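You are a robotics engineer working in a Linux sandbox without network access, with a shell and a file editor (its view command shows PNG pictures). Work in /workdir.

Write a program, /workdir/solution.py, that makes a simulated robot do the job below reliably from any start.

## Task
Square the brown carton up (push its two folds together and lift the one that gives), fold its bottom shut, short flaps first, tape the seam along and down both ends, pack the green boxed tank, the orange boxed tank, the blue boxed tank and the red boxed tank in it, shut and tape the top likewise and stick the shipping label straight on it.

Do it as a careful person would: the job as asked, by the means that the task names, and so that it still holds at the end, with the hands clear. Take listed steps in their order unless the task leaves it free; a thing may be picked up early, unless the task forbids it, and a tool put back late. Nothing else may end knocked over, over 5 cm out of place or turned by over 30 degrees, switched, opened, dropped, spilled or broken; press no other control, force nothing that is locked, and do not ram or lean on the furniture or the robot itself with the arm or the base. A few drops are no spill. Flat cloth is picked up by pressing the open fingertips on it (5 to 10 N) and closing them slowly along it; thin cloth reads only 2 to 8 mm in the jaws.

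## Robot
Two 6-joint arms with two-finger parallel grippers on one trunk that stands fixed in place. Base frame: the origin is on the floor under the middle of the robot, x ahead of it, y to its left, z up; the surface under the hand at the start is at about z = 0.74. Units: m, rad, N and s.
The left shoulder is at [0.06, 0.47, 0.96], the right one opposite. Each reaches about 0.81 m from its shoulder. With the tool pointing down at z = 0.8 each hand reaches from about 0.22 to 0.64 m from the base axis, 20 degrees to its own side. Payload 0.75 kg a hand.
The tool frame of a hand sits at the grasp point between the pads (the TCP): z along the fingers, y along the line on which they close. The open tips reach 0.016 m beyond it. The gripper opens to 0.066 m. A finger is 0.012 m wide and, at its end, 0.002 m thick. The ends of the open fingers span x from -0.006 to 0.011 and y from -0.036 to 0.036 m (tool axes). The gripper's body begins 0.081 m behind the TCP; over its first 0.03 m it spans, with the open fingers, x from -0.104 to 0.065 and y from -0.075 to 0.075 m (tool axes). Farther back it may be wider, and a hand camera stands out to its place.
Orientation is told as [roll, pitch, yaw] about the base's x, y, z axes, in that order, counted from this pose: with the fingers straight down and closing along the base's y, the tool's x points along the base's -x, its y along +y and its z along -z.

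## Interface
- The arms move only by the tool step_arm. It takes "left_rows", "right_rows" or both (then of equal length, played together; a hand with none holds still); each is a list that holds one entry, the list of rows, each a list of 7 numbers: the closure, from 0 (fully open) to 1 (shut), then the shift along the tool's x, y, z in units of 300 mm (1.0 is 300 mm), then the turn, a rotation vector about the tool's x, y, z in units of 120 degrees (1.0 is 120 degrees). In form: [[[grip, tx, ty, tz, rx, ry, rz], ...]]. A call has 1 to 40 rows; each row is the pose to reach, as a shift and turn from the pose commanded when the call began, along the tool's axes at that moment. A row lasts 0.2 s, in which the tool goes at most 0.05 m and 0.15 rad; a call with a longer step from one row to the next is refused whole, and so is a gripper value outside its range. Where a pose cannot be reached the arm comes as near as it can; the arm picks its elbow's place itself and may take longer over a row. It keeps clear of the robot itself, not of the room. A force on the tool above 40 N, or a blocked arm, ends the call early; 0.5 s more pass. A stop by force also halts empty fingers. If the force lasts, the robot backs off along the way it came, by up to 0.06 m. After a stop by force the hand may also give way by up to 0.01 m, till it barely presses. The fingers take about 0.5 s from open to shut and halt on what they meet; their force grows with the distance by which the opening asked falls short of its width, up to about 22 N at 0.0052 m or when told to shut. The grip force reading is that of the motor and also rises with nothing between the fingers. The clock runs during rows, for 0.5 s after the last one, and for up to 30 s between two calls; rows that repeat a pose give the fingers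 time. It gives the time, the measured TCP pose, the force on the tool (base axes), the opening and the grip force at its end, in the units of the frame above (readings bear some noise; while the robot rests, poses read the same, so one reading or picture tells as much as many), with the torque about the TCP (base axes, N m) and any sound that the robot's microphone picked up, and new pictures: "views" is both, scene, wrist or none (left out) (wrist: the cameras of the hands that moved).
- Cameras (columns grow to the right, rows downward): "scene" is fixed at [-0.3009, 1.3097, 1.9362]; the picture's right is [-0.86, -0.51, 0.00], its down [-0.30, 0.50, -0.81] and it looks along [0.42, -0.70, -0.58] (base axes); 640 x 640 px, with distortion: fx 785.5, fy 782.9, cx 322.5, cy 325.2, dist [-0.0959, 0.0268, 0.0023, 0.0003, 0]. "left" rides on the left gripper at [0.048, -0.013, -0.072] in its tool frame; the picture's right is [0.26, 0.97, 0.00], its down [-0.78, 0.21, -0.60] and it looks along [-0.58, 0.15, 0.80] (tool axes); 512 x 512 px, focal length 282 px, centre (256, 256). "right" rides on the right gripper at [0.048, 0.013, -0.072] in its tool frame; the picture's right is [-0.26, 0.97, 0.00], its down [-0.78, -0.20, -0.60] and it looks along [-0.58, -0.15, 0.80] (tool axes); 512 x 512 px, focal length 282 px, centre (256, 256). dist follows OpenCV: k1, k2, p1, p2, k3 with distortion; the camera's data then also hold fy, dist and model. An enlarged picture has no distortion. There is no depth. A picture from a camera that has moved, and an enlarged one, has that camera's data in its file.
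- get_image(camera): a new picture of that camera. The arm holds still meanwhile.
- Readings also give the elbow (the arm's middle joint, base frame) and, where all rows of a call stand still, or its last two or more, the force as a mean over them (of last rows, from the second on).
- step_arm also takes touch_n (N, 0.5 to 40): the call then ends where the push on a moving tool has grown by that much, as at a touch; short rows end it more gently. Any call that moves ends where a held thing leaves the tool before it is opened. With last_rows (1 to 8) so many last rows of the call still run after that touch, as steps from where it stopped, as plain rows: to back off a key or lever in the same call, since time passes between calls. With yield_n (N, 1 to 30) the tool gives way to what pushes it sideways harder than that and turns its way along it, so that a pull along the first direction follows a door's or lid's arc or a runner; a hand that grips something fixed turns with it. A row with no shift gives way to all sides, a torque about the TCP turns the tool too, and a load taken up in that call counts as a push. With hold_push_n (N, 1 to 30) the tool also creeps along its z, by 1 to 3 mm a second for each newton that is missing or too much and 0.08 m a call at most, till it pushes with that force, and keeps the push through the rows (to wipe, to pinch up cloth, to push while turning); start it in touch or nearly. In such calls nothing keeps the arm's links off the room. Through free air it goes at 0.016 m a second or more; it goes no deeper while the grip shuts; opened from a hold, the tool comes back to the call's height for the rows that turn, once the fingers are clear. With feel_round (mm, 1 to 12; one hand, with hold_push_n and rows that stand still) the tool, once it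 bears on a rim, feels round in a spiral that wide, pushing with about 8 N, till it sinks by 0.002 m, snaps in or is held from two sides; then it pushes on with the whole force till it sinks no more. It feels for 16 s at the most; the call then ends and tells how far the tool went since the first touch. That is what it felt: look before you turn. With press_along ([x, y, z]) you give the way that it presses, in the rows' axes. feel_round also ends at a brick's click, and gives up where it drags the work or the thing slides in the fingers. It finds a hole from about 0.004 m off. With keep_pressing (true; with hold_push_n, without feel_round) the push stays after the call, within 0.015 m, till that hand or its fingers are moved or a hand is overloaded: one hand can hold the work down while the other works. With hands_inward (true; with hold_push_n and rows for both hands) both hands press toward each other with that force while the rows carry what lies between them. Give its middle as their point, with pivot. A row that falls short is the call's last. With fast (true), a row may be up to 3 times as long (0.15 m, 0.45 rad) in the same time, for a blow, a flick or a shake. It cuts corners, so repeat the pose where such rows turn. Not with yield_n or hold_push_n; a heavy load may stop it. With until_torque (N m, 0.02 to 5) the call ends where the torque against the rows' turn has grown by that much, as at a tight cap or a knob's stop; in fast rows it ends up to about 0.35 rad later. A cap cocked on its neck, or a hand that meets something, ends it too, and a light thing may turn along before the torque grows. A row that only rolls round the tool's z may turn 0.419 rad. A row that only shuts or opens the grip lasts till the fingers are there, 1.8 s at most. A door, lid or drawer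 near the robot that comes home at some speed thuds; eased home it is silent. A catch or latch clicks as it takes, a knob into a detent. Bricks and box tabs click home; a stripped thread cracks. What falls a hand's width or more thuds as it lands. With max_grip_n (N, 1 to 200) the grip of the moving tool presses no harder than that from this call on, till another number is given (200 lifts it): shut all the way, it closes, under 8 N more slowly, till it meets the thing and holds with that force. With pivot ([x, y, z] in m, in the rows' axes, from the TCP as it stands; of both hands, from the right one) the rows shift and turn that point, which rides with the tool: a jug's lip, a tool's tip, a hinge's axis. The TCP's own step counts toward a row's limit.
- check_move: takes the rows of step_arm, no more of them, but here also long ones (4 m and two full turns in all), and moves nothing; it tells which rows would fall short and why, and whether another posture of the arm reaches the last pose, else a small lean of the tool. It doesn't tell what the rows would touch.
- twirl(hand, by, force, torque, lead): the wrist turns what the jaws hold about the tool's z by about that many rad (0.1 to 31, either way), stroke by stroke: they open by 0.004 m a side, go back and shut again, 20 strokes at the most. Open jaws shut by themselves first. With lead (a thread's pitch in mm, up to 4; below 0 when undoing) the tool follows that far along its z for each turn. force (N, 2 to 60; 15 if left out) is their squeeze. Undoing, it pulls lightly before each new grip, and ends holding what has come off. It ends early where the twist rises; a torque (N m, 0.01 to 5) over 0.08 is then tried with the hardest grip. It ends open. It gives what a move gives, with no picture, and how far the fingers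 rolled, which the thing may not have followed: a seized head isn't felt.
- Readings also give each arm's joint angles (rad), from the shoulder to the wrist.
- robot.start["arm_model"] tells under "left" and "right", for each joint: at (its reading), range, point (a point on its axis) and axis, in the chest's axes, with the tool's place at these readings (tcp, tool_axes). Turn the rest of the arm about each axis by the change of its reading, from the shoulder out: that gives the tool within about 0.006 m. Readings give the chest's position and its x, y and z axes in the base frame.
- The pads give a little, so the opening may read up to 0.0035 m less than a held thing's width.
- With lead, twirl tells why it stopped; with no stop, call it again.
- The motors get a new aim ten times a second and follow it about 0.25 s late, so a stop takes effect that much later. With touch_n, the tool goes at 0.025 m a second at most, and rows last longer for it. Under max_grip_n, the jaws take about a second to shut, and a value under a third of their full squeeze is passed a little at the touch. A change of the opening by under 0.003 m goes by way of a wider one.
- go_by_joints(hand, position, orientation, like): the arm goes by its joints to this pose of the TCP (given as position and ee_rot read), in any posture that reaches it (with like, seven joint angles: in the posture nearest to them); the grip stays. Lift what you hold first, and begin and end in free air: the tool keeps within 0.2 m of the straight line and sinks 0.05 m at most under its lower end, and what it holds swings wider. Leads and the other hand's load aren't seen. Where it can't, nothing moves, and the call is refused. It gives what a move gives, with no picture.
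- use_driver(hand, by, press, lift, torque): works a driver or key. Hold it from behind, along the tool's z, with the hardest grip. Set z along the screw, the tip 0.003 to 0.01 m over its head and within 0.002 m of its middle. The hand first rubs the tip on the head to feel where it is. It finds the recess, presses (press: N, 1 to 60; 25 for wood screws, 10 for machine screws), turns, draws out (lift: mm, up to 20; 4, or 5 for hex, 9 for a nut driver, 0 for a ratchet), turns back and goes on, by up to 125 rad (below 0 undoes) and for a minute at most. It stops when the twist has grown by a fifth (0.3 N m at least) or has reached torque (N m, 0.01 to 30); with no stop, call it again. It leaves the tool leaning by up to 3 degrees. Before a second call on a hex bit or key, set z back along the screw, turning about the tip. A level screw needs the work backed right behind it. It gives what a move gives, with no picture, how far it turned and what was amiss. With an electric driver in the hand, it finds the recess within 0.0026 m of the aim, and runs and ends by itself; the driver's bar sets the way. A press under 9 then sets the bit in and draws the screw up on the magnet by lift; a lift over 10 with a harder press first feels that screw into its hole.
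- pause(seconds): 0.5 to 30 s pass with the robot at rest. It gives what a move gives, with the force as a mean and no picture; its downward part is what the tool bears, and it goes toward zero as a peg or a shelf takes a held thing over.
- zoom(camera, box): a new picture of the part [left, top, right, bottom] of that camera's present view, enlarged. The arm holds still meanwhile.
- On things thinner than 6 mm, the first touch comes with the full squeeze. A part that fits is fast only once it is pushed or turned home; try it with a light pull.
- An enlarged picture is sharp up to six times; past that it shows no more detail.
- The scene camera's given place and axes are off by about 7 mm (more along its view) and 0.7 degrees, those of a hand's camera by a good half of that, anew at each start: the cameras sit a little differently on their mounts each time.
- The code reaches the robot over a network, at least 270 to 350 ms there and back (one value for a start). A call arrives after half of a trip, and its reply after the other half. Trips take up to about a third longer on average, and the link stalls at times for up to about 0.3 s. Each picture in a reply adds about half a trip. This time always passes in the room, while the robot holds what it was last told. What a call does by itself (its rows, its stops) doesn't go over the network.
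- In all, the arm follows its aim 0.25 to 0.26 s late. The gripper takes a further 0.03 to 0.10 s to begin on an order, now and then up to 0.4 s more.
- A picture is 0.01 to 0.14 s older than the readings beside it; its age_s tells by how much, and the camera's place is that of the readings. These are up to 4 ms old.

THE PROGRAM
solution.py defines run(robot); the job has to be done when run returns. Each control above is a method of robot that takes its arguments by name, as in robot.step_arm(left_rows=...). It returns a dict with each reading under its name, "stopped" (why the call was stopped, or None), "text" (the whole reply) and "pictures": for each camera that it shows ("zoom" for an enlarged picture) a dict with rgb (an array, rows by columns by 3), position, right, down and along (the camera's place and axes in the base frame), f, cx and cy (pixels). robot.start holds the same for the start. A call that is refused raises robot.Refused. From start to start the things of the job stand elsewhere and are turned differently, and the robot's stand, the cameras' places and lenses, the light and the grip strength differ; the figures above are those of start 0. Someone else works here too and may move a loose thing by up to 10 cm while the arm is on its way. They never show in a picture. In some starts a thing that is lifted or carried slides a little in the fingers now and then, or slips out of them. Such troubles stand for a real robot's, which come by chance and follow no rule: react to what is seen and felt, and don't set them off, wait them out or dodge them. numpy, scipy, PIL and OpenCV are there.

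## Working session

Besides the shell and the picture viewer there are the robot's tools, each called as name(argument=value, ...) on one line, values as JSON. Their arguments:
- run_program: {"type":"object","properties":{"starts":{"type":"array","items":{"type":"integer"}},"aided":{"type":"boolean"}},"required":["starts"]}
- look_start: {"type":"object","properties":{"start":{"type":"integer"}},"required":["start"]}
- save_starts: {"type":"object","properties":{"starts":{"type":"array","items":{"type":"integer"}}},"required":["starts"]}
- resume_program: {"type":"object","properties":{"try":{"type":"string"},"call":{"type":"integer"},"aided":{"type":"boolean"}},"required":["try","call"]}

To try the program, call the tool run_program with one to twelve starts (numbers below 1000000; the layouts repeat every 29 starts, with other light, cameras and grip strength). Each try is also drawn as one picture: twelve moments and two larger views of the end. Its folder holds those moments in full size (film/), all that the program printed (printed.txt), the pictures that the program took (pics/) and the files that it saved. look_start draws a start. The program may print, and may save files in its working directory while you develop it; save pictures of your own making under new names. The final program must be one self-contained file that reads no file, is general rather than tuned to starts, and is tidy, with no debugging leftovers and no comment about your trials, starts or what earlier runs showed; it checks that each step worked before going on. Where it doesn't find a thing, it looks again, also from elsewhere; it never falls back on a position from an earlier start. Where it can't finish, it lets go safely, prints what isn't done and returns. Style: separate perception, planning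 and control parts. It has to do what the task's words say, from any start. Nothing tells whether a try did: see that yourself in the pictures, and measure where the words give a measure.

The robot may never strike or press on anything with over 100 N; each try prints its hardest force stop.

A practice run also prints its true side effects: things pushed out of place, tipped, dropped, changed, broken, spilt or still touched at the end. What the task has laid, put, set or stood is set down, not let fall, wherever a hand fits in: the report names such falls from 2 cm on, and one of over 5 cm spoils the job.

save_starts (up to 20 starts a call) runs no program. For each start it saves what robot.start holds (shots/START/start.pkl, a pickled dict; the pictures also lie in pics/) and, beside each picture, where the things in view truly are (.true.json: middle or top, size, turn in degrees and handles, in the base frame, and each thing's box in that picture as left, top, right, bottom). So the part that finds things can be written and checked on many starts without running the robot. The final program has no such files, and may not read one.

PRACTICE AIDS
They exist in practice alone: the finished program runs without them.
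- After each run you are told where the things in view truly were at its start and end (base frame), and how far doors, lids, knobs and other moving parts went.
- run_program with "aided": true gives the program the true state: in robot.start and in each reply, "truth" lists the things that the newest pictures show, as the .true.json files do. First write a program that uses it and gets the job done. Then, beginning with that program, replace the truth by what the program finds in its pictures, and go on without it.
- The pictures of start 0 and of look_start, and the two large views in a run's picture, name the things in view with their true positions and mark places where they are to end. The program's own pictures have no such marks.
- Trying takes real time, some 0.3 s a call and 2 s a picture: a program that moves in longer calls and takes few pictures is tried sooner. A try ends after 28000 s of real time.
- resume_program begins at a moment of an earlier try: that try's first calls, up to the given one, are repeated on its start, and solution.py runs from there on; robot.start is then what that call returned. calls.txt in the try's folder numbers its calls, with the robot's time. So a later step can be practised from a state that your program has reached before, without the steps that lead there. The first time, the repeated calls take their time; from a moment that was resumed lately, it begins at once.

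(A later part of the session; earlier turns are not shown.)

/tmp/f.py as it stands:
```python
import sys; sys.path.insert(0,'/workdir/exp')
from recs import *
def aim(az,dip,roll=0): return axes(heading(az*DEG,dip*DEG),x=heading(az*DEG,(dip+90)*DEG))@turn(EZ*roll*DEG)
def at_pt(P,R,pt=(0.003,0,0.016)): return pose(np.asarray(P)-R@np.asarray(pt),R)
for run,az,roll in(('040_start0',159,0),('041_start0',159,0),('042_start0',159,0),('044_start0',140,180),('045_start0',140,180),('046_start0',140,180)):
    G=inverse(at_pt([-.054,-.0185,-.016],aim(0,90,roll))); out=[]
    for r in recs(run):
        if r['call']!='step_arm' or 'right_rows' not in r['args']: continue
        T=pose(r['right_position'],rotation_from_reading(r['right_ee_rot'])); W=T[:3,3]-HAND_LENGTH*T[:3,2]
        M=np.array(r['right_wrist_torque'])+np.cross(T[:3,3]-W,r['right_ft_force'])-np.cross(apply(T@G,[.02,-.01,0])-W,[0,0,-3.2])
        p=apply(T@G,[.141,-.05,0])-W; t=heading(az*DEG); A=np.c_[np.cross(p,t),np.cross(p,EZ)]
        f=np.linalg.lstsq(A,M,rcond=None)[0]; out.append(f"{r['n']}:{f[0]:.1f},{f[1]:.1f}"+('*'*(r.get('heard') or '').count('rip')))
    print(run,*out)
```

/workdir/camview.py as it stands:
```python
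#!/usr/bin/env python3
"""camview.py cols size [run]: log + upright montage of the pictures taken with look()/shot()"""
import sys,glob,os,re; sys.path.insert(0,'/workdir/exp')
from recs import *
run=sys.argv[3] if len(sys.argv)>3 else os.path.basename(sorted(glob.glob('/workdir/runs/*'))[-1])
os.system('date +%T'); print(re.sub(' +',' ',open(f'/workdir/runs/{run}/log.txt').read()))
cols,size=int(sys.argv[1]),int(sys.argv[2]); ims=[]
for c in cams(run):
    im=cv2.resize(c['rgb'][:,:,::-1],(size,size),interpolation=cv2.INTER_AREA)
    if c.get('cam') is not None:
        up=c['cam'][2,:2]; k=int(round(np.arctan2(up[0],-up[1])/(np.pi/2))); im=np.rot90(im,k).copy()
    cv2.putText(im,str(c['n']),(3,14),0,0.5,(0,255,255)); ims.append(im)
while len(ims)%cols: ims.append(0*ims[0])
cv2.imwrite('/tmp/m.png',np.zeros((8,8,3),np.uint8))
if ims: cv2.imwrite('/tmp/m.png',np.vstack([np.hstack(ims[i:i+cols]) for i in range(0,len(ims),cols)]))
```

```bash
cd /workdir && ls && cat exp/lab1.py && cat mk.sh && wc -l src/* exp/*.py
```

```text
camview.py
dry.py
exp
last.sh
loc.py
mk.sh
mont.py
pics
runs
shots
show_truth.py
sim
solution.py
src
start0
viz.py
def lab(g,tag):
    t=tr(g,'shipping label') or {}; f=tr(g,'label feeder') or {}
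    pickle.dump(dict(n=g.robot.n,arms={h:vars(a) for h,a in g.arms.items()},extra=g.extra),MARKS); MARKS.flush()
    log(g.robot.n,tag,'label',mm(t.get('centre',[0])),t.get('yaw'),t.get('tilt'),t.get('size'),'feeder',mm(f.get('centre',[0])),'tip',mm(apply(g['right'].tool,[.003,0,.016])),g['right'].width,g['right'].force.round())
def run(robot):
  g=begin(robot); h='right'
  try:
    t=tr(g,'shipping label'); F=pose(t['centre'],turn(EZ*(t['yaw']+90)*DEG))
    g.travel('left',ASIDE,ROOM); g.move({},opening={h:.016})
    P=lambda x,z,dip=20,az=-35: F@at_pt([x,0.0,z],aim(az,dip,-90))
    S=lambda: shot(g,apply(g[h].tool,[0,0,.05]),.22)
    g.travel(h,P(-.075,0),ROOM[:3]); g.settle(h); lab(g,'before'); look(g,h)
    g.move({h:P(-.045,0)},speed=.03); g.settle(h); lab(g,'in'); S(); look(g,h)
    g.move({},opening={h:0}); lab(g,'shut'); S()
    g.move({h:P(-.06,.02)},speed=.03); lab(g,'up'); S()
    g.move({h:P(-.09,.06)},speed=.03); lab(g,'up'); S()
    g.move({h:P(-.1,.14)},speed=.05); lab(g,'up'); S(); look(g,h)
  except Exception: log(traceback.format_exc(limit=-2))
#!/bin/bash
# mk.sh exp[,exp] [markfile | run call]
cd /workdir
cat src/a_geometry.py src/b_planning.py src/c_control.py exp/dev.py > solution.py
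python3 - "$2" "$3" >> solution.py <<'P'
import sys,pickle,glob
a,n=sys.argv[1:]
if not a: print('RESUME=None'); sys.exit()
if n:
    f=open(glob.glob(f'runs/{a}*/marks.pkl')[0],'rb')
    while (m:=pickle.load(f))['n']!=int(n): pass
else: m=pickle.load(open(a,'rb'))
print('RESUME=',repr(pickle.dumps(m))); print('resume at call',m['n'],file=sys.stderr)
P
for f in ${1//,/ }; do cat exp/$f.py; done >> solution.py
   174 src/a_geometry.py
    90 src/b_planning.py
   231 src/c_control.py
    32 exp/calib.py
   107 exp/ctl0.py
   100 exp/dev.py
    21 exp/dyn.py
    80 exp/fitcal.py
    24 exp/fitdyn.py
    21 exp/fitk.py
    47 exp/fitkin.py
    22 exp/fitsync.py
    23 exp/g1.py
    15 exp/gun1.py
    22 exp/gun2.py
    13 exp/gun3.py
     6 exp/kin.py
    18 exp/lab1.py
    31 exp/pop1.py
    12 exp/pop2.py
    26 exp/pop3.py
    35 exp/recs.py
    15 exp/s1.py
     4 exp/s2.py
    21 exp/s3.py
    21 exp/shape.py
    23 exp/sq1.py
    25 exp/sq2.py
    20 exp/sq3.py
    34 exp/sq4.py
    26 exp/sq5.py
    25 exp/sq6.py
    20 exp/sq7.py
    23 exp/sq8.py
   102 exp/stand.py
     7 exp/t1.py
    56 exp/tape.py
    33 exp/v1.py
    39 exp/v2.py
    42 exp/v3.py
    37 exp/w1.py
  1723 total
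```

run_program(starts=[0], aided=true)

```text
start 0: the program ran to its end; ended at 25 s after 18 calls; force stops 0; side effects: order label is still touched; picture: runs/050_start0/film.png
truly, at the start (base frame, m): brown carton middle [0.44, 0.07, 0.742], turned -90.0 degrees; boxed tank middle [0.35, 0.275, 0.761], turned 3.0 degrees; brown carton inside top [0.395, 0.07, 0.823], turned -90.0 degrees; boxed tank middle [0.32, 0.394, 0.761], turned 75.0 degrees; boxed tank middle [0.482, 0.33, 0.761], turned 173.0 degrees; boxed tank middle [0.459, 0.461, 0.761], turned 29.0 degrees; shipping label middle [0.555, -0.45, 0.815], turned -90.0 degrees; brown carton back bottom flap middle [0.349, -0.09, 0.751], turned to 0.0 degrees (shut 90.0, open 0.0); brown carton front bottom flap middle [0.349, 0.07, 0.742], turned to 0.0 degrees (shut 90.0, open 0.0); brown carton left bottom flap middle [0.353, 0.115, 0.748], turned to 0.0 degrees (shut 90.0, open 0.0); brown carton back wall middle [0.44, -0.09, 0.751], turned to 178.0 degrees (shut 90.0, open 0.0); brown carton left wall middle [0.44, 0.115, 0.748], turned to 2.0 degrees (shut 90.0, open 0.0); brown carton back top flap middle [0.531, -0.09, 0.751], turned to 0.0 degrees (shut 90.0, open 0.0); brown carton front top flap middle [0.531, 0.07, 0.742], turned to 0.0 degrees (shut 90.0, open 0.0); brown carton left top flap middle [0.527, 0.115, 0.748], turned to 0.0 degrees (shut 90.0, open 0.0); spray mask middle [0.375, 0.62, 0.754], turned -89.0 degrees
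truly, at the end (base frame, m): brown carton middle [0.44, 0.07, 0.742], turned -90.0 degrees; boxed tank middle [0.35, 0.275, 0.761], turned 3.0 degrees; brown carton inside top [0.395, 0.07, 0.823], turned -90.0 degrees; boxed tank middle [0.32, 0.394, 0.761], turned 75.0 degrees; boxed tank middle [0.482, 0.33, 0.761], turned 173.0 degrees; boxed tank middle [0.459, 0.461, 0.761], turned 29.0 degrees; shipping label middle [0.495, -0.448, 0.935], turned -92.0 degrees; label feeder middle [0.581, -0.45, 0.777], turned -90.0 degrees; red tape gun middle [0.459, -0.316, 0.769], turned 2.0 degrees; spray mask middle [0.585, 0.62, 0.754], turned -90.0 degrees; spray mask middle [0.655, 0.62, 0.754], turned -91.0 degrees; spray mask middle [0.515, 0.62, 0.754], turned -92.0 degrees; spray mask middle [0.725, 0.62, 0.754], turned -88.0 degrees; spray mask middle [0.445, 0.62, 0.754], turned -88.0 degrees; spray mask middle [0.375, 0.62, 0.754], turned -89.0 degrees; leaflet middle [0.684, 0.26, 0.873], turned -90.0 degrees
truly, parts that move: brown carton back bottom flap turns from 90 (shut) to 0 (open) degrees: 0 at the start, 0 to 0 on the way, 0 at the end; brown carton front bottom flap turns from 90 (shut) to 0 (open) degrees: 0 at the start, 0 to 0 on the way, 0 at the end; brown carton left bottom flap turns from 90 (shut) to 0 (open) degrees: 0 at the start, 0 to 0 on the way, 0 at the end; brown carton back wall turns from 90 (shut) to 0 (open) degrees: 178 at the start, 178 to 178 on the way, 178 at the end; brown carton left wall turns from 90 (shut) to 0 (open) degrees: 2 at the start, 2 to 2 on the way, 2 at the end; brown carton back top flap turns from 90 (shut) to 0 (open) degrees: 0 at the start, 0 to 0 on the way, 0 at the end; brown carton front top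 flap turns from 90 (shut) to 0 (open) degrees: 0 at the start, 0 to 0 on the way, 0 at the end; brown carton left top flap turns from 90 (shut) to 0 (open) degrees: 0 at the start, 0 to 0 on the way, 0 at the end
```

```bash
cd /workdir && ./camview.py 3 400; cat exp/dev.py
```

```text
02:38:45
5 before label [ 555 -450 815] -90.0 0 [0.076, 0.114, 0.0] feeder [ 581 -450 777] tip [ 479 -450 814] 0.0163 [ 2. 1. -5.]
7 in label [ 555 -450 815] -90.0 0 [0.076, 0.114, 0.0] feeder [ 581 -450 777] tip [ 510 -449 815] 0.0163 [-3. -1. 3.]
8 13s shot th 2.0 - - - - | - - 0 - [440 70 742] -90.0 0
10 shut label [ 555 -450 821] -90.0 0 [0.076, 0.114, 0.0] feeder [ 581 -450 777] tip [ 511 -449 817] 0.0032 [-7. -0. 7.]
11 15s shot th 2.0 - - - - | - - 0 - [440 70 742] -90.0 0
12 up label [ 539 -453 830] -92.0 14 [0.076, 0.114, 0.0] feeder [ 581 -450 777] tip [ 494 -452 833] 0.0003 [ 3. 2. -5.]
13 18s shot th 2.0 - - - - | - - 0 - [440 70 742] -90.0 0
14 up label [ 503 -449 853] -92.0 33 [0.076, 0.114, 0.0] feeder [ 581 -450 777] tip [ 465 -450 875] 0.0003 [ 3. 2. -4.]
15 21s shot th None - - - - | - - - - [440 70 742] -90.0 0
16 up label [ 495 -448 936] -92.0 32 [0.076, 0.114, 0.0] feeder [ 581 -450 777] tip [ 456 -450 957] 0.0003 [-0. -0. -2.]
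17 24s shot th None - - - - | - - - - [440 70 742] -90.0 0


# ---------------- development harness ----------------
import pickle,time,traceback
np.set_printoptions(precision=4,suppress=True,linewidth=200)
LOG=open('log.txt','w')
def log(*a): print(*a,file=LOG,flush=True)
OFF={'left':np.array([0.0185,-0.0075,0.009,-0.022,0.0215,0.013]),'right':np.array([-0.0135,-0.003,0.004,0.02,0.019,0.025])}
SCENE={'position': np.array([-0.3009,  1.3097,  1.9362]), 'right': np.array([-0.8591, -0.5118,  0.    ]), 'down': np.array([-0.2992,  0.5022, -0.8113]), 'along': np.array([ 0.4152, -0.697 , -0.5846]), 'f': 785.5, 'cx': 322.5, 'cy': 325.2,'rgb':np.zeros((640,1))}
def aim(az,dip,roll=0): return axes(heading(az*DEG,dip*DEG),x=heading(az*DEG,(dip+90)*DEG))@turn(EZ*roll*DEG)
def at_pt(P,R,pt=(0.003,0,0.016)): return pose(np.asarray(P)-R@np.asarray(pt),R)
def mm(v,n=0): return np.round(np.asarray(v)*1000,n) if n else np.round(np.asarray(v)*1000).astype(int)
def truth_line(T):
    def one(t):
        n=t['name'].replace('brown carton','').replace('bottom flap','b').replace('top flap','t').replace(' wall','w').replace('front ','F').replace('back ','B').replace('left ','L').replace('right ','R').strip()
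        return n+' '+(str(t['now']) if 'now' in t else f"{mm(t['centre'])} y{t.get('yaw')} t{t.get('tilt')}")
    return '|'.join(one(t) for t in sorted(T or [],key=lambda t:t['name']) if (t['name'].startswith('brown') or 'tape' in t['name'] or 'label' in t['name']) and 'inside' not in t['name'])
class Rec:
    def __init__(s,robot,n=0):
        s._r=robot; s.start=robot.start; s.Refused=robot.Refused; s.n=n; s.f=open('rec.pkl','wb'); s.last=robot.start; s.rig=None; s._q=False; s.time=0
    def __getattr__(s,name):
        def call(**k):
            s.n+=1
            r=getattr(s._r,name)(**k); s.last=r; s.time=r.get('time',s.time)
            d={a:b for a,b in r.items() if a!='pictures'}; d.update(n=s.n,call=name,args=k,wall=time.time(),pics={c:{a:b for a,b in p.items() if a!='rgb'} for c,p in (r.get('pictures') or {}).items()})
            pickle.dump(d,s.f); s.f.flush()
            if r.get('stopped'): log('  STOP',s.n,r['stopped'][:110])
            for l in r.get('text','').split('\n'):
                if any(w in l for w in(('out of reach',) if getattr(s,'_q',0) is True else ('heard','out of reach'))): log('  NOTE',s.n,l[:200])
            return r
        return call
def say(g,*hs,tag=''):
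    log(g.robot.n,g.robot.time,tag,*[f"{h[0]} tip {mm(apply(g[h].tool,[0.003,0,0.016]))} err {mm((g[h].tool-g[h].goal)[:3,3],1)} F {g[h].force.round(0)} w {g[h].width}" for h in hs])
def state(g): log('     ',truth_line(g.robot.last.get('truth')))
def zoomat(g,cam,p,P,size):
    d=np.array(P)-p['position']; z=d@p['along']
    c=np.array([p['cx']+p['f']*(d@p['right'])/z,p['cy']+p['f']*(d@p['down'])/z]); h=size/2*p['f']/z
    W=p['rgb'].shape[0]; h=int(min(h,W/2-1)); c=np.clip(c,h,W-h).astype(int).tolist()
    return g.robot.zoom(camera=cam,box=[c[0]-h,c[1]-h,c[0]+h,c[1]+h])['pictures']['zoom']
def shot(g,P=(0.44,0,0.82),size=0.55):
    p=zoomat(g,"scene",SCENE,P,size); pts(g,"shot",()); pickle.dump(dict(n=g.robot.n,rgb=p['rgb']),CAMS); CAMS.flush()
def mark(g,name,extra=None):
    log('MARK',name,g.robot.n)
    pickle.dump(dict(n=g.robot.n,arms={h:vars(a) for h,a in g.arms.items()},extra=extra),open(f'mark_{name}.pkl','wb'))
def begin(robot):
    st=pickle.loads(RESUME) if RESUME else None
    g=Rig(Rec(robot,st['n'] if st else 0)); g.extra=(st['extra'] if st else None) or {}
    for h in HANDS:
        if 'LOCAL' in globals(): continue
        if st: vars(g[h]).update(st['arms'][h])
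        else: g[h].zero=OFF[h]; g[h].aim=g[h].q
    return g
def tr(g,name):
    return next((t for t in g.robot.last.get('truth') or [] if t['name']==name),None)
def wall_angle(g):
    for n in('left','right','back'):
        t=tr(g,f'brown carton {n} wall')
        if t: return round(180-t['now'],1) if n=='back' else t['now']
MOUNTFIX={'left':[.0025,-.008,-.0035,0,.0045,.004],'right':[.0027,-.002,.005,.004,-.001,0]}
def view_pose(h,target,az,dip,dist,xaz,px=(0,-0.4)):
    """tool pose whose camera sees target along (az,dip) at normalised pixel px; tool z leans toward azimuth xaz"""
    m=CAMERA_MOUNT[h]; ray=unit(m[:3,:3]@[px[0],px[1],1]); d=heading(az*DEG,dip*DEG)
    R=axes(d,x=heading(xaz*DEG,0)*-1 if dip>60 else -EZ)@axes(ray,x=EX).T
    return pose(np.asarray(target)-dist*d-R@m[:3,3],R)
CAMS=open('cams.pkl','wb')
def look(g,h,zoom=None):
    p=g.robot.get_image(camera=h)['pictures'][h] if zoom is None else g.robot.zoom(camera=h,box=list(zoom))['pictures']['zoom']
    f=MOUNTFIX[h]; pickle.dump(dict(n=g.robot.n,cam=g[h].tool@CAMERA_MOUNT[h]@pose(f[:3],turn(f[3:])),tool=g[h].tool,**{k:p[k] for k in('rgb','f','cx','cy')}),CAMS); CAMS.flush()
    return p
ROLLER=np.array([0.141,-0.05,0.0]); ROLL=np.array([0.031,0.009,0.0])
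def ring(c,r,zs): return [c+[r*np.cos(a),r*np.sin(a),z] for a in np.arange(0,6.28,0.3) for z in zs]
GUNPTS=np.array(ring(ROLLER,0.012,(-0.029,0.027))+ring(ROLL,0.0535,(-0.026,0.025))+[[-0.041,y,-0.029] for y in(-0.034,0.021)])
def gun_rot(az,psi):
    """travel azimuth az, handle psi above the travel direction"""
    t=heading(az*DEG); x=-(np.cos(psi*DEG)*t+np.sin(psi*DEG)*EZ); return axes(np.cross(EZ,t),x=x)
def gun_line(g,G=None):
    t=tr(g,'red tape gun')
    if not t: return 'gun ?'
    s=f"gun {mm(t['centre'])} y{t['yaw']} t{t['tilt']}"
    if G is not None:
        I=inverse(g['right'].tool@G); s+=f" off c{mm(apply(I,t['centre']))} h{mm(apply(I,t['handles'][0])-[-0.0935,-0.018,0])}"
    return s
def zoom_on(g,h,P,half=45):
    d=apply(inverse(g[h].tool@CAMERA_MOUNT[h]),P); c=np.clip(256+282*d[:2]/d[2],half,512-half).astype(int).tolist(); look(g,h,[c[0]-half,c[1]-half,c[0]+half,c[1]+half])
MARKS=open('marks.pkl','wb')
def pts(g,tag='',hs=HANDS):
    pickle.dump(dict(n=g.robot.n,arms={h:vars(a) for h,a in g.arms.items()},extra=g.extra),MARKS); MARKS.flush()
    c=tr(g,'brown carton') or {}; f=lambda n:(lambda t:'-' if t is None else f"{t['now']:.0f}")(tr(g,f'brown carton {n} flap'))
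    log(g.robot.n,f'{g.robot.time:.0f}s',tag,'th',wall_angle(g),' | '.join(' '.join(f(f'{w} {e}') for w in('front','left','back','right')) for e in('bottom','top')).replace('-0','0').replace('0 0 0 0','.'),mm(c.get('centre',[0])),c.get('yaw'),c.get('tilt'),*[f"{h[0]}{mm(apply(g[h].tool,[.003,0,.016]))} F{g[h].force.round().astype(int)}" for h in hs])

def parked(h,wrist): return np.r_[(-10 if h=='left' else 10)*DEG,-25*DEG,105*DEG,wrist]
def jump_q(g,h,q): g.jump(h,forward(h,q),like=q)
def go(g,h,T,which=0):
    q=postures(h,T)[0][which]
    if q[4]*g[h].aim[4]<0:
        jump_q(g,h,parked(h,g[h].aim[3:])); jump_q(g,h,parked(h,q[3:]))
    jump_q(g,h,q)

ROOM=[block((.1,-1,.6),(.9,1,.74)),block((-.2,-.38,.6),(.19,.38,.83)),block((.8,-1,.6),(.9,1,1.6)),block((.62,.05,.74),(.8,.47,.9)),block((.68,.05,.74),(.8,.47,1.005)),block((.25,.15,.74),(.62,.5,.785)),block((.29,-.39,.74),(.62,-.25,.797)),block((.47,-.6,.74),(.75,-.37,.817))]
def carton_block(N,top): return ROOM+[block((-.085,-.13,.74),(.085,.13,top),pose([*N[:2,3],0],N[:3,:3]))]
ASIDE=forward('left',np.array([10,30,55,0,80,0])*DEG)
```

View /tmp/m.png

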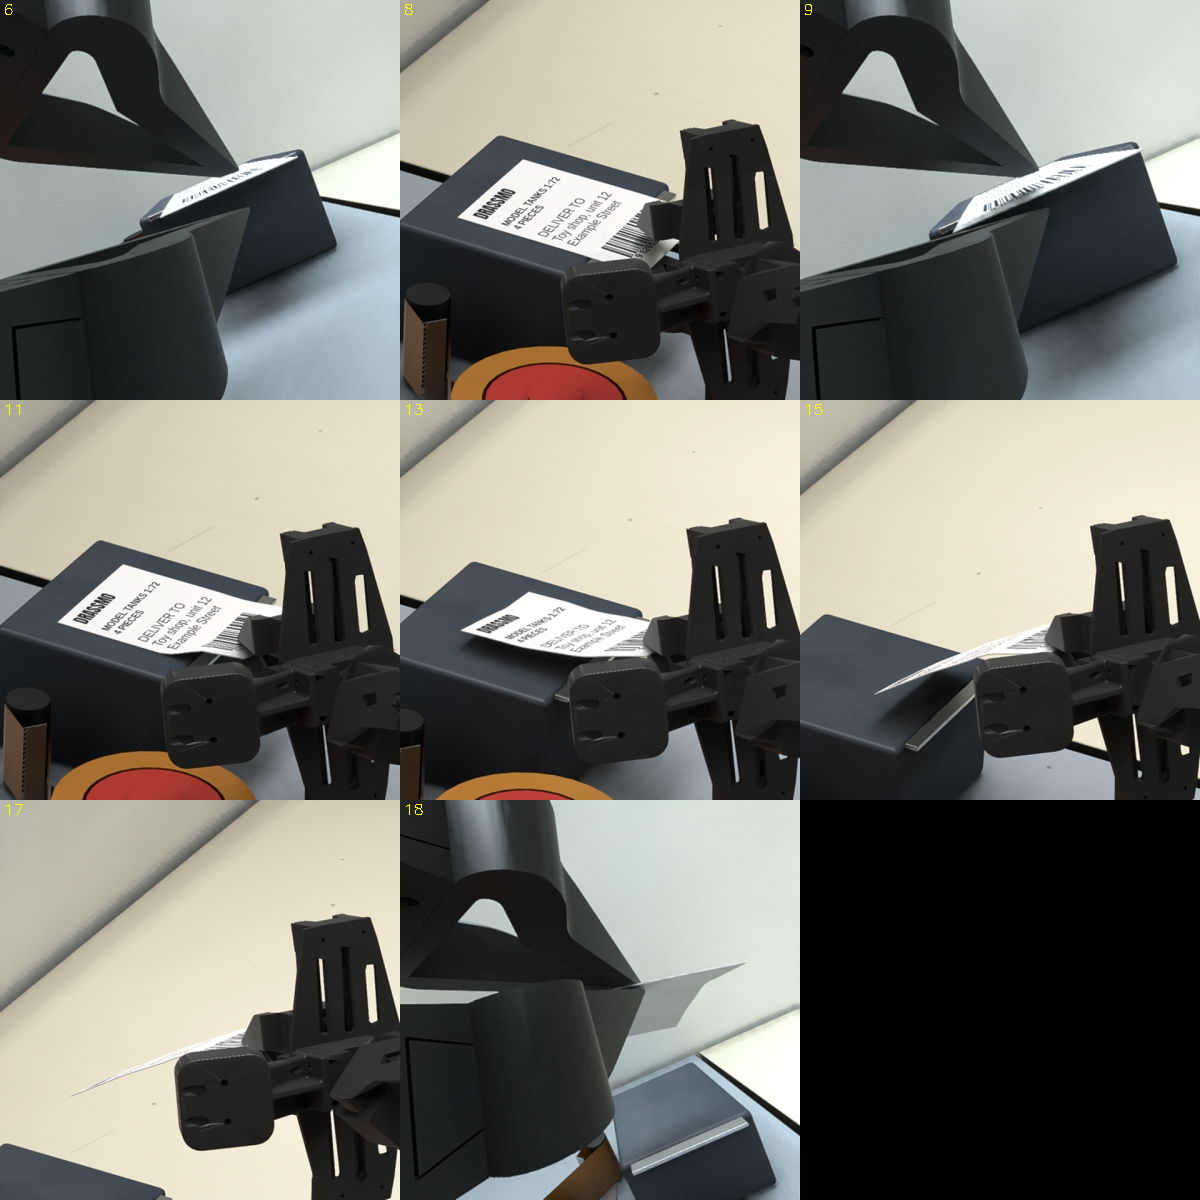

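```bash
cd /workdir && cat src/a_geometry.py src/b_planning.py
```

```text
import re

import cv2
import numpy as np
from scipy.optimize import least_squares
from scipy.spatial.distance import cdist
from scipy.spatial.transform import Rotation

# ======================================================================
# Geometry
# ======================================================================

EX, EY, EZ = np.eye(3)
DEG = np.pi / 180


def unit(v):
    v = np.asarray(v, float)
    return v / np.linalg.norm(v)


def turn(vector):
    """Rotation matrix of a rotation vector."""
    return cv2.Rodrigues(np.asarray(vector, float))[0]


def turn_vector(matrix):
    return Rotation.from_matrix(matrix).as_rotvec()


def pose(position=(0, 0, 0), rotation=None):
    out = np.eye(4)
    out[:3, 3] = position
    if rotation is not None:
        out[:3, :3] = rotation
    return out


def inverse(frame):
    return pose(-frame[:3, :3].T @ frame[:3, 3], frame[:3, :3].T)


def apply(frame, points):
    return np.asarray(points, float) @ frame[:3, :3].T + frame[:3, 3]


def shifted(frame, offset):
    return pose(frame[:3, 3] + offset, frame[:3, :3])


def about(point, vector):
    """The motion that turns by a rotation vector about a point."""
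    point, rotation = np.asarray(point, float), turn(vector)
    return pose(point - rotation @ point, rotation)


def axes(z, x=None, y=None):
    """Rotation with the given z axis, and its x or y axis as near as may be to the given one."""
    z = unit(z)
    if x is None:
        x = np.cross(y, z)
    x = unit(np.asarray(x, float) - z * (z @ x))
    return np.c_[x, np.cross(z, x), z]


def blend(a, b, share):
    step = turn_vector(a[:3, :3].T @ b[:3, :3])
    return pose(a[:3, 3] + share * (b[:3, 3] - a[:3, 3]), a[:3, :3] @ turn(share * step))


def apart(a, b):
    """Distance and angle between two poses."""
    return (np.linalg.norm(a[:3, 3] - b[:3, 3]),
            np.linalg.norm(turn_vector(a[:3, :3].T @ b[:3, :3])))


def wrap(angle, period=2 * np.pi):
    return (angle + period / 2) % period - period / 2


def heading(azimuth, dip=0.0):
    """Unit vector with this azimuth that points `dip` below the horizon."""
    return np.array([np.cos(azimuth) * np.cos(dip), np.sin(azimuth) * np.cos(dip), -np.sin(dip)])


# ======================================================================
# Arm kinematics
# ======================================================================

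HANDS = ("left", "right")
SHOULDER = {"left": np.array([0.06, 0.47, 0.96]), "right": np.array([0.06, -0.47, 0.96])}
UPPER_ARM, ELBOW_BEND, FOREARM, HAND_LENGTH = 0.30585, 0.19596, 0.3, 0.1997
JOINT_LOW = np.array([-3.054, -1.815, 0.2, -3.054, -1.832, -3.054])
JOINT_HIGH = np.array([3.054, 1.221, 3.106, 3.054, 2.199, 3.054])
JOINT_SIGN = {"left": np.array([-1, 1, 1, -1, 1, -1]), "right": np.ones(6)}
JOINT_AXIS = (EZ, EY, EY, EZ, EY, EZ)
LINK = (np.zeros(3), UPPER_ARM * np.array([np.sin(ELBOW_BEND), 0, np.cos(ELBOW_BEND)]),
        FOREARM * EZ, np.zeros(3), np.zeros(3), HAND_LENGTH * EZ)


def joints_from_reading(hand, angles):
    return np.delete(np.asarray(angles, float), 2) * JOINT_SIGN[hand]


def joints_to_reading(hand, q):
    return np.insert(q * JOINT_SIGN[hand], 2, 0.0).tolist()


def link_frames(hand, q):
    """Frames of the six links, each at its joint, and that of the tool."""
    position, rotation, frames = SHOULDER[hand], np.eye(3), []
    for angle, axis, link in zip(q, JOINT_AXIS, LINK):
        rotation = rotation @ turn(axis * angle)
        frames.append(pose(position, rotation))
        position = position + rotation @ link
    return frames + [pose(position, rotation)]


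def forward(hand, q):
    return link_frames(hand, q)[-1]


def postures(hand, tool):
    """Both wrist postures for a tool pose, and the reach that is left over (below 0: too far)."""
    wrist = tool[:3, 3] - HAND_LENGTH * tool[:3, 2] - SHOULDER[hand]
    distance = np.linalg.norm(wrist)
    bend = np.arccos(np.clip((distance ** 2 - UPPER_ARM ** 2 - FOREARM ** 2) / (2 * UPPER_ARM * FOREARM), -1, 1))
    lean = np.arctan2(np.hypot(wrist[0], wrist[1]), wrist[2])
    lean -= np.arctan2(FOREARM * np.sin(bend), UPPER_ARM + FOREARM * np.cos(bend))
    arm = [np.arctan2(wrist[1], wrist[0]), lean - ELBOW_BEND, bend + ELBOW_BEND]
    r = (turn(EZ * arm[0]) @ turn(EY * (arm[1] + arm[2]))).T @ tool[:3, :3]
    roll, pitch, spin = np.arctan2(r[1, 2], r[0, 2]), np.arccos(np.clip(r[2, 2], -1, 1)), np.arctan2(r[2, 1], -r[2, 0])
    both = [np.array(arm + [roll, pitch, spin]), np.array(arm + [wrap(roll + np.pi), -pitch, wrap(spin + np.pi)])]
    return both, UPPER_ARM + FOREARM - distance


def nearest_posture(hand, tool, near):
    """Joint angles for a tool pose that continue from `near`; they may lie out of range."""
    both, spare = postures(hand, tool)
    both = [near + wrap(q - near) for q in both]
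    return min(both, key=lambda q: np.abs(q - near).sum()), spare


def joint_room(q):
    return min((q - JOINT_LOW).min(), (JOINT_HIGH - q).min())


def follow(hand, q, tools):
    """Joint angles along a path of tool poses from q on, and the least room (rad) that they leave."""
    trail, room = [], np.inf
    for a, b in zip(tools[:1] + tools, tools):
        count = int(max(np.divide(apart(a, b), (0.04, 0.2)))) + 1
        for k in range(count):
            after, spare = nearest_posture(hand, blend(a, b, (k + 1) / count), q)
            room = min(room, joint_room(after), 10 * (spare - 0.02), 0.9 - np.abs(after - q).max())
            q = after
            trail.append(q)
    return trail, room


def best_posture(hand, tools):
    """The posture at the first pose from which the whole path is easiest, and the room it leaves."""
    return max(((q, follow(hand, q, tools)[1]) for q in postures(hand, tools[0])[0]), key=lambda pair: pair[1])


TOOL_DOWN = np.diag([-1.0, 1.0, -1.0])


def rotation_from_reading(rpy):
    return Rotation.from_euler("xyz", rpy).as_matrix() @ TOOL_DOWN


def rotation_to_reading(rotation):
    return Rotation.from_matrix(rotation @ TOOL_DOWN).as_euler("xyz").tolist()


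# ======================================================================
# Planning: free travel
# ======================================================================

TRAVEL_MARGIN = 0.025
TRAVEL_WEIGHT = np.array([0.5, 0.5, 0.4, 0.15, 0.2, 0.1])   # m that the hand's parts go for each rad


def block(low, high, frame=np.eye(4)):
    """An obstacle: the box between two corners given in a frame."""
    return inverse(frame @ pose(np.add(low, high) / 2)), np.abs(np.subtract(high, low)) / 2


def hand_spheres(hand, opening):
    """Spheres (x, y, z, radius in the tool frame) that cover a hand."""
    fingers = [(0.002, side * (opening / 2 + out), z, radius) for side in (-1, 1)
               for out, z, radius in ((0.002, 0.008, 0.01), (0.007, -0.015, 0.016), (0.012, -0.048, 0.028))]
    rail = [(0, y, -0.084, 0.026) for y in (-0.055, -0.02, 0.02, 0.055)]
    camera = (0.053, 0.015 if hand == "right" else -0.015, -0.08, 0.02)
    return np.array(fingers + rail + [camera, (0, 0, -0.135, 0.044), (-0.08, 0, -0.115, 0.038), (0, 0, -0.195, 0.046)])


def arm_spheres(hand, qs, on_tool):
    """Centres of the spheres that cover an arm, for each row of joint angles, and their radii."""
    position, rotation, joints = np.tile(SHOULDER[hand], (len(qs), 1)), np.eye(3), []
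    for angles, axis, link in zip(np.transpose(qs), JOINT_AXIS, LINK):
        rotation = rotation @ Rotation.from_rotvec(np.outer(angles, axis)).as_matrix()
        position = position + rotation @ link
        joints.append(position)
    forearm = np.linspace(joints[1], joints[2], 6, endpoint=False, axis=1)
    tool = position[:, None] + on_tool[:, :3] @ rotation.transpose(0, 2, 1)
    return np.concatenate([forearm, tool], axis=1), np.r_[np.full(6, 0.04), on_tool[:, 3]]


def gaps_to(centres, radii, blocks, spheres):
    """For each placing of an arm, its distance from each block and from a cluster of spheres."""
    gaps = [np.linalg.norm(np.maximum(np.abs(apply(back, centres)) - half, 0), axis=2) for back, half in blocks]
    gaps.append((cdist(centres.reshape(-1, 3), spheres[0][0]) - spheres[1]).min(axis=1).reshape(centres.shape[:2]))
    return (np.array(gaps) - radii).min(axis=2).T


def joint_line(a, b, step):
    return np.linspace(a, b, int(np.linalg.norm((b - a) * TRAVEL_WEIGHT) / step) + 2)


def plan_travel(start, end, gaps):
    """Corners of a short path in joint space along which `gaps` stay wide, or None."""
    ends = np.array([start, end])
    at_ends = gaps(ends)

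    def free(qs):
        away = cdist(qs * TRAVEL_WEIGHT, ends * TRAVEL_WEIGHT)
        needed = np.minimum((at_ends - 0.004 + 0.15 * away[:, :, None]).min(axis=1), TRAVEL_MARGIN)
        return (gaps(qs) >= needed).all(axis=1)

    def joined(a, b):
        return free(joint_line(a, b, 0.015)).all()

    if joined(start, end):
        return ends
    random = np.random.default_rng(0)
    for spread in (0.1, 0.15, 0.25):
        nodes = start + random.choice([0, 0.25, 0.5, 0.75, 1], (250, 1)) * (end - start)
        nodes += random.normal(size=nodes.shape) * random.uniform(0, spread, (250, 1)) / np.maximum(TRAVEL_WEIGHT, 0.25)
        nodes = np.clip(nodes, JOINT_LOW + 0.1, JOINT_HIGH - 0.1)
        nodes = nodes[free(nodes) & (nodes[:, 4] * np.sign(end[4]) >= min(0.3, *np.abs(ends[:, 4])))]
        firsts = np.array([start] + [node for node in nodes if joined(start, node)])
        seconds = np.array([end] + [node for node in nodes if joined(node, end)])
        a, b = firsts * TRAVEL_WEIGHT, seconds * TRAVEL_WEIGHT
        lengths = cdist(a, a[:1]) + cdist(a, b) + cdist(b[:1], b)
        order = np.argsort(lengths, axis=None)
        for pair in order[np.unique(np.geomspace(1, len(order), 600).astype(int)) - 1]:
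            first, second = firsts[pair // len(b)], seconds[pair % len(b)]
            if joined(first, second):
                return tighten([start, first, second, end], joined)
    return None


def tighten(corners, joined):
    """Pull a path taut, as far as its corners stay joined."""
    for _ in range(2):
        corners = corners[:1] + [q for a, b in zip(corners, corners[1:]) for q in ((a + b) / 2, b)]
        for share in (1, 0.5, 1, 0.5, 0.25, 0.5):
            for k in range(1, len(corners) - 1):
                moved = corners[k] + share * ((corners[k - 1] + corners[k + 1]) / 2 - corners[k])
                if joined(corners[k - 1], moved) and joined(moved, corners[k + 1]):
                    corners[k] = moved
    return corners
```

```bash
cd /workdir && cat src/c_control.py
```

```text
# ======================================================================
# Control: the arms
# ======================================================================

CAMERA_MOUNT = {"left": pose([0.0485, -0.013, -0.0725], turn([-0.5437, -0.418, 1.265])),
                "right": pose([0.0482, 0.013, -0.072], turn([-0.4476, -0.5825, 1.76]))}
STIFFNESS = np.array([62, 240, 210, 78, 37, 12.0])               # N m / rad
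SAG_STIFFNESS = np.array([43, 380, 330, 60, 150, 30])            # the same, against the arm's own weight
FRICTION_PLAY = np.array([0.003, 0.011, 0.009, 0.001, 0.0, 0.003])  # rad by which friction holds a joint back
LINK_MASSES = ((1, 0.79, (0.02, 0, 0.2)), (2, 0.73, (0, 0, 0.186)), (5, 0.72, (-0.008, 0, 0.1)))
ROW_TIME, ROW_SHIFT, ROW_TURN, CALL_ROWS = 0.2, 0.0495, 0.148, 40
FULL_OPENING = 0.066
OTHER = {"left": "right", "right": "left"}


class Trouble(Exception):
    """A step can't be done."""


def joint_torques(frames, point, force, last=5):
    """Joint torques caused by a force at a point of link `last`."""
    torques = np.zeros(6)
    for j in range(last + 1):
        torques[j] = np.cross(point - frames[j][:3, 3], force) @ (frames[j][:3, :3] @ JOINT_AXIS[j])
    return torques


class Arm:
    """One arm: what it reads, where it truly is, and what to command to get it somewhere."""

    def __init__(self, hand, reply):
        self.hand = hand
        self.zero = np.zeros(6)             # true minus read joint angles
        self.mount = CAMERA_MOUNT[hand]
        self.play = FRICTION_PLAY.copy()
        self.side = np.zeros(6)             # the way each joint moved last
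        self.trim = np.zeros(6)             # learnt correction of the command
        self.load = (0.0, np.zeros(3))      # mass held and its centre in the tool frame
        self.cargo = np.zeros((0, 4))       # spheres that cover what it holds
        self.push = np.zeros(3)             # force that the tool is to exert
        self.opening = FULL_OPENING
        self.read(reply)
        self.aim = self.q.copy()
        self.command = forward(hand, self.reading)
        self.unsure = True                  # the commanded pose is only an estimate

    def read(self, reply):
        self.reading = joints_from_reading(self.hand, reply[self.hand + "_joint angles"])
        self.width = reply[self.hand + "_width"]
        self.force = np.array(reply[self.hand + "_ft_force"])

    @property
    def q(self):
        return self.reading + self.zero

    @property
    def tool(self):
        return forward(self.hand, self.q)

    @property
    def goal(self):
        return forward(self.hand, self.aim)

    def spheres(self, qs):
        return arm_spheres(self.hand, qs, np.vstack([hand_spheres(self.hand, self.width), self.cargo]))

    def command_for(self, q, side, push):
        frames = link_frames(self.hand, q)
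        own = sum(joint_torques(frames, apply(frames[link], centre), -9.81 * mass * EZ, link)
                  for link, mass, centre in LINK_MASSES)
        outer = joint_torques(frames, apply(frames[-1], self.load[1]), 9.81 * self.load[0] * EZ)
        outer += joint_torques(frames, frames[-1][:3, 3], push)
        return forward(self.hand, q - self.zero - own / SAG_STIFFNESS + outer / STIFFNESS + side * self.play + self.trim)

    def rows_for(self, tools, pushes):
        """(joint aim, friction side, command) for each wanted tool pose."""
        q, side, rows = self.aim, self.side, []
        for tool, push in zip(tools, pushes):
            after, _ = nearest_posture(self.hand, tool, q)
            side = np.clip(side + (after - q) / 0.002, -1, 1)
            q = after
            rows.append((q, side, self.command_for(q, side, push)))
        return rows

    def encode(self, rows):
        back, closure = inverse(self.command), float(1 - self.opening / FULL_OPENING)
        steps = [back @ command for _, _, command in rows]
        return [[closure, *(step[:3, 3] / 0.3).tolist(), *(turn_vector(step[:3, :3]) / (120 * DEG)).tolist()]
                for step in steps]

    def cut_short(self, rows, why):
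        """Take over the commanded pose that the robot has set after a call that ended early."""
        corners = [self.command] + [command for _, _, command in rows]
        self.command = here = forward(self.hand, self.reading)
        if "left the tool" in why:
            self.command = self.command_for(self.q, np.zeros(6), self.push / 2)
        elif "row's line" in why:
            line = [blend(a, b, share) for a, b in zip(corners, corners[1:]) for share in np.linspace(0, 1, 11)]
            self.command = min(line, key=lambda command: np.linalg.norm(command[:3, 3] - here[:3, 3]))
        self.aim, self.unsure = self.q, True


class Rig:
    """Both arms and the cameras."""

    def __init__(self, robot):
        self.robot = robot
        self.arms = {hand: Arm(hand, robot.start) for hand in HANDS}
        self.slips = 0

    def __getitem__(self, hand):
        return self.arms[hand]

    def take(self, reply):
        for arm in self.arms.values():
            arm.read(reply)
        return reply

    def jump(self, hand, tool, like=None):
        """Go by the joints; afterwards the commanded pose is known exactly."""
        arm = self[hand]
        q = postures(hand, tool)[0][0] if like is None else nearest_posture(hand, tool, like)[0]
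        arm.trim, arm.push = np.zeros(6), np.zeros(3)
        side = np.clip(arm.side + (q - arm.aim) / 0.002, -1, 1)
        command = arm.command_for(q, side, arm.push)
        self.take(self.robot.go_by_joints(hand=hand, position=command[:3, 3].tolist(),
                                          orientation=rotation_to_reading(command[:3, :3]),
                                          like=joints_to_reading(hand, q)))
        arm.aim, arm.side, arm.command, arm.unsure = q, side, command, False

    def sync(self, *hands):
        """In free air, make sure of the commanded poses."""
        for arm in map(self.arms.get, hands):
            if arm.unsure:
                self.jump(arm.hand, arm.goal, like=arm.aim)

    def travel(self, hand, tool, blocks, **options):
        """Take a hand to a pose round the blocks and the other arm."""
        self.sync(hand)
        arm, other = self[hand], self[OTHER[hand]]
        beside = other.spheres([other.q])
        both, spare = postures(hand, tool)
        if spare < 0:
            raise Trouble(f"the {hand} hand can't reach where it has to go")
        end = both[int(arm.aim[4] < 0)]
        corners = plan_travel(arm.aim, end, lambda qs: gaps_to(*arm.spheres(qs), blocks, beside))
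        if corners is None:
            raise Trouble(f"there is no free way for the {hand} hand")
        path = [forward(hand, q) for a, b in zip(corners, corners[1:]) for q in joint_line(a, b, 0.015)[1:]]
        return self.move({hand: path}, push={hand: np.zeros(3)}, **options)

    def move(self, paths, speed=0.2, spin=0.65, opening=None, push=None, rest=0, **options):
        """Lead the hands through their lists of tool poses, in step. Returns why it stopped, or None."""
        paths = {hand: [path] if isinstance(path, np.ndarray) else list(path) for hand, path in paths.items()}
        for hand, width in (opening or {}).items():
            self[hand].opening = width
            paths.setdefault(hand, [self[hand].goal] * max(map(len, paths.values()), default=1))
        tools = sample_paths({hand: [self[hand].goal] + path for hand, path in paths.items()}, speed, spin)
        rows = {}
        for hand, path in tools.items():
            arm = self[hand]
            wanted = np.asarray((push or {}).get(hand, arm.push), float)
            rows[hand] = arm.rows_for(path, [wanted] * len(path))
            rows[hand] += rows[hand][-1:] * rest
            arm.push = wanted
        return self.play(rows, options)

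    def split(self, rows):
        """Cut rows that are longer than the robot takes."""
        out = {hand: [] for hand in rows}
        last = {hand: self[hand].command for hand in rows}
        for step in zip(*rows.values()):
            step = dict(zip(rows, step))
            gaps = np.array([apart(last[hand], row[2]) for hand, row in step.items()])
            parts = int((gaps / [ROW_SHIFT, ROW_TURN]).max()) + 1
            for hand, (q, side, command) in step.items():
                out[hand] += [(q, side, blend(last[hand], command, (k + 1) / parts)) for k in range(parts)]
                last[hand] = command
        return out

    def play(self, rows, options):
        """Send rows, call by call. A slip of what is held is noted, and the rows go on."""
        while any(rows.values()):
            rows = self.split(rows)
            part = {hand: all_rows[:CALL_ROWS] for hand, all_rows in rows.items()}
            arguments = {hand + "_rows": [self[hand].encode(some)] for hand, some in part.items()}
            reply = self.take(self.robot.step_arm(**arguments, **options))
            stopped, done = reply["stopped"], CALL_ROWS
            for hand, some in part.items():
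                if stopped or "out of reach" in reply["text"]:
                    self[hand].cut_short(some, stopped or "")
                else:
                    self[hand].aim, self[hand].side, self[hand].command = some[-1]
            if "out of reach" in reply["text"]:
                raise Trouble("a hand can't reach where it has to go")
            if stopped and "left the tool" in stopped:
                self.slips += 1
                done = int(re.search(r"row (\d+)|$", stopped).group(1) or CALL_ROWS)
            elif stopped and "touch_n" in options:
                return stopped
            elif stopped:
                raise Trouble(stopped)
            rows = {hand: all_rows[done:] or all_rows[-1:] * bool(stopped) for hand, all_rows in rows.items()}
        return None

    def settle(self, *hands, within=0.0012, tries=3):
        """In free air, bring the hands onto their goals by the readings."""
        for _ in range(tries):
            off = [hand for hand in hands if apart(self[hand].tool, self[hand].goal)[0] > within]
            if not off:
                return
            for arm in map(self.arms.get, off):
                short = arm.aim - arm.q
                arm.trim = arm.trim + short
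                arm.side = np.where(np.abs(short) > 0.002, np.sign(short), arm.side)
            self.move({hand: self[hand].goal for hand in off})


def sample_paths(paths, speed, spin):
    """One pose a row for each hand, at an even pace along paths with equally many corners."""
    times = [0.0]
    for k in range(1, len(next(iter(paths.values())))):
        gaps = np.array([apart(path[k - 1], path[k]) for path in paths.values()])
        times.append(times[-1] + (gaps / [speed, spin]).max() + 1e-6)
    count = int(np.ceil(times[-1] / ROW_TIME))
    places = np.interp(np.linspace(0, times[-1], count + 1)[1:], times, np.arange(len(times)))
    legs = np.minimum(places.astype(int), len(times) - 2)
    return {hand: [blend(path[k], path[k + 1], place - k) for k, place in zip(legs, places)]
            for hand, path in paths.items()}
```

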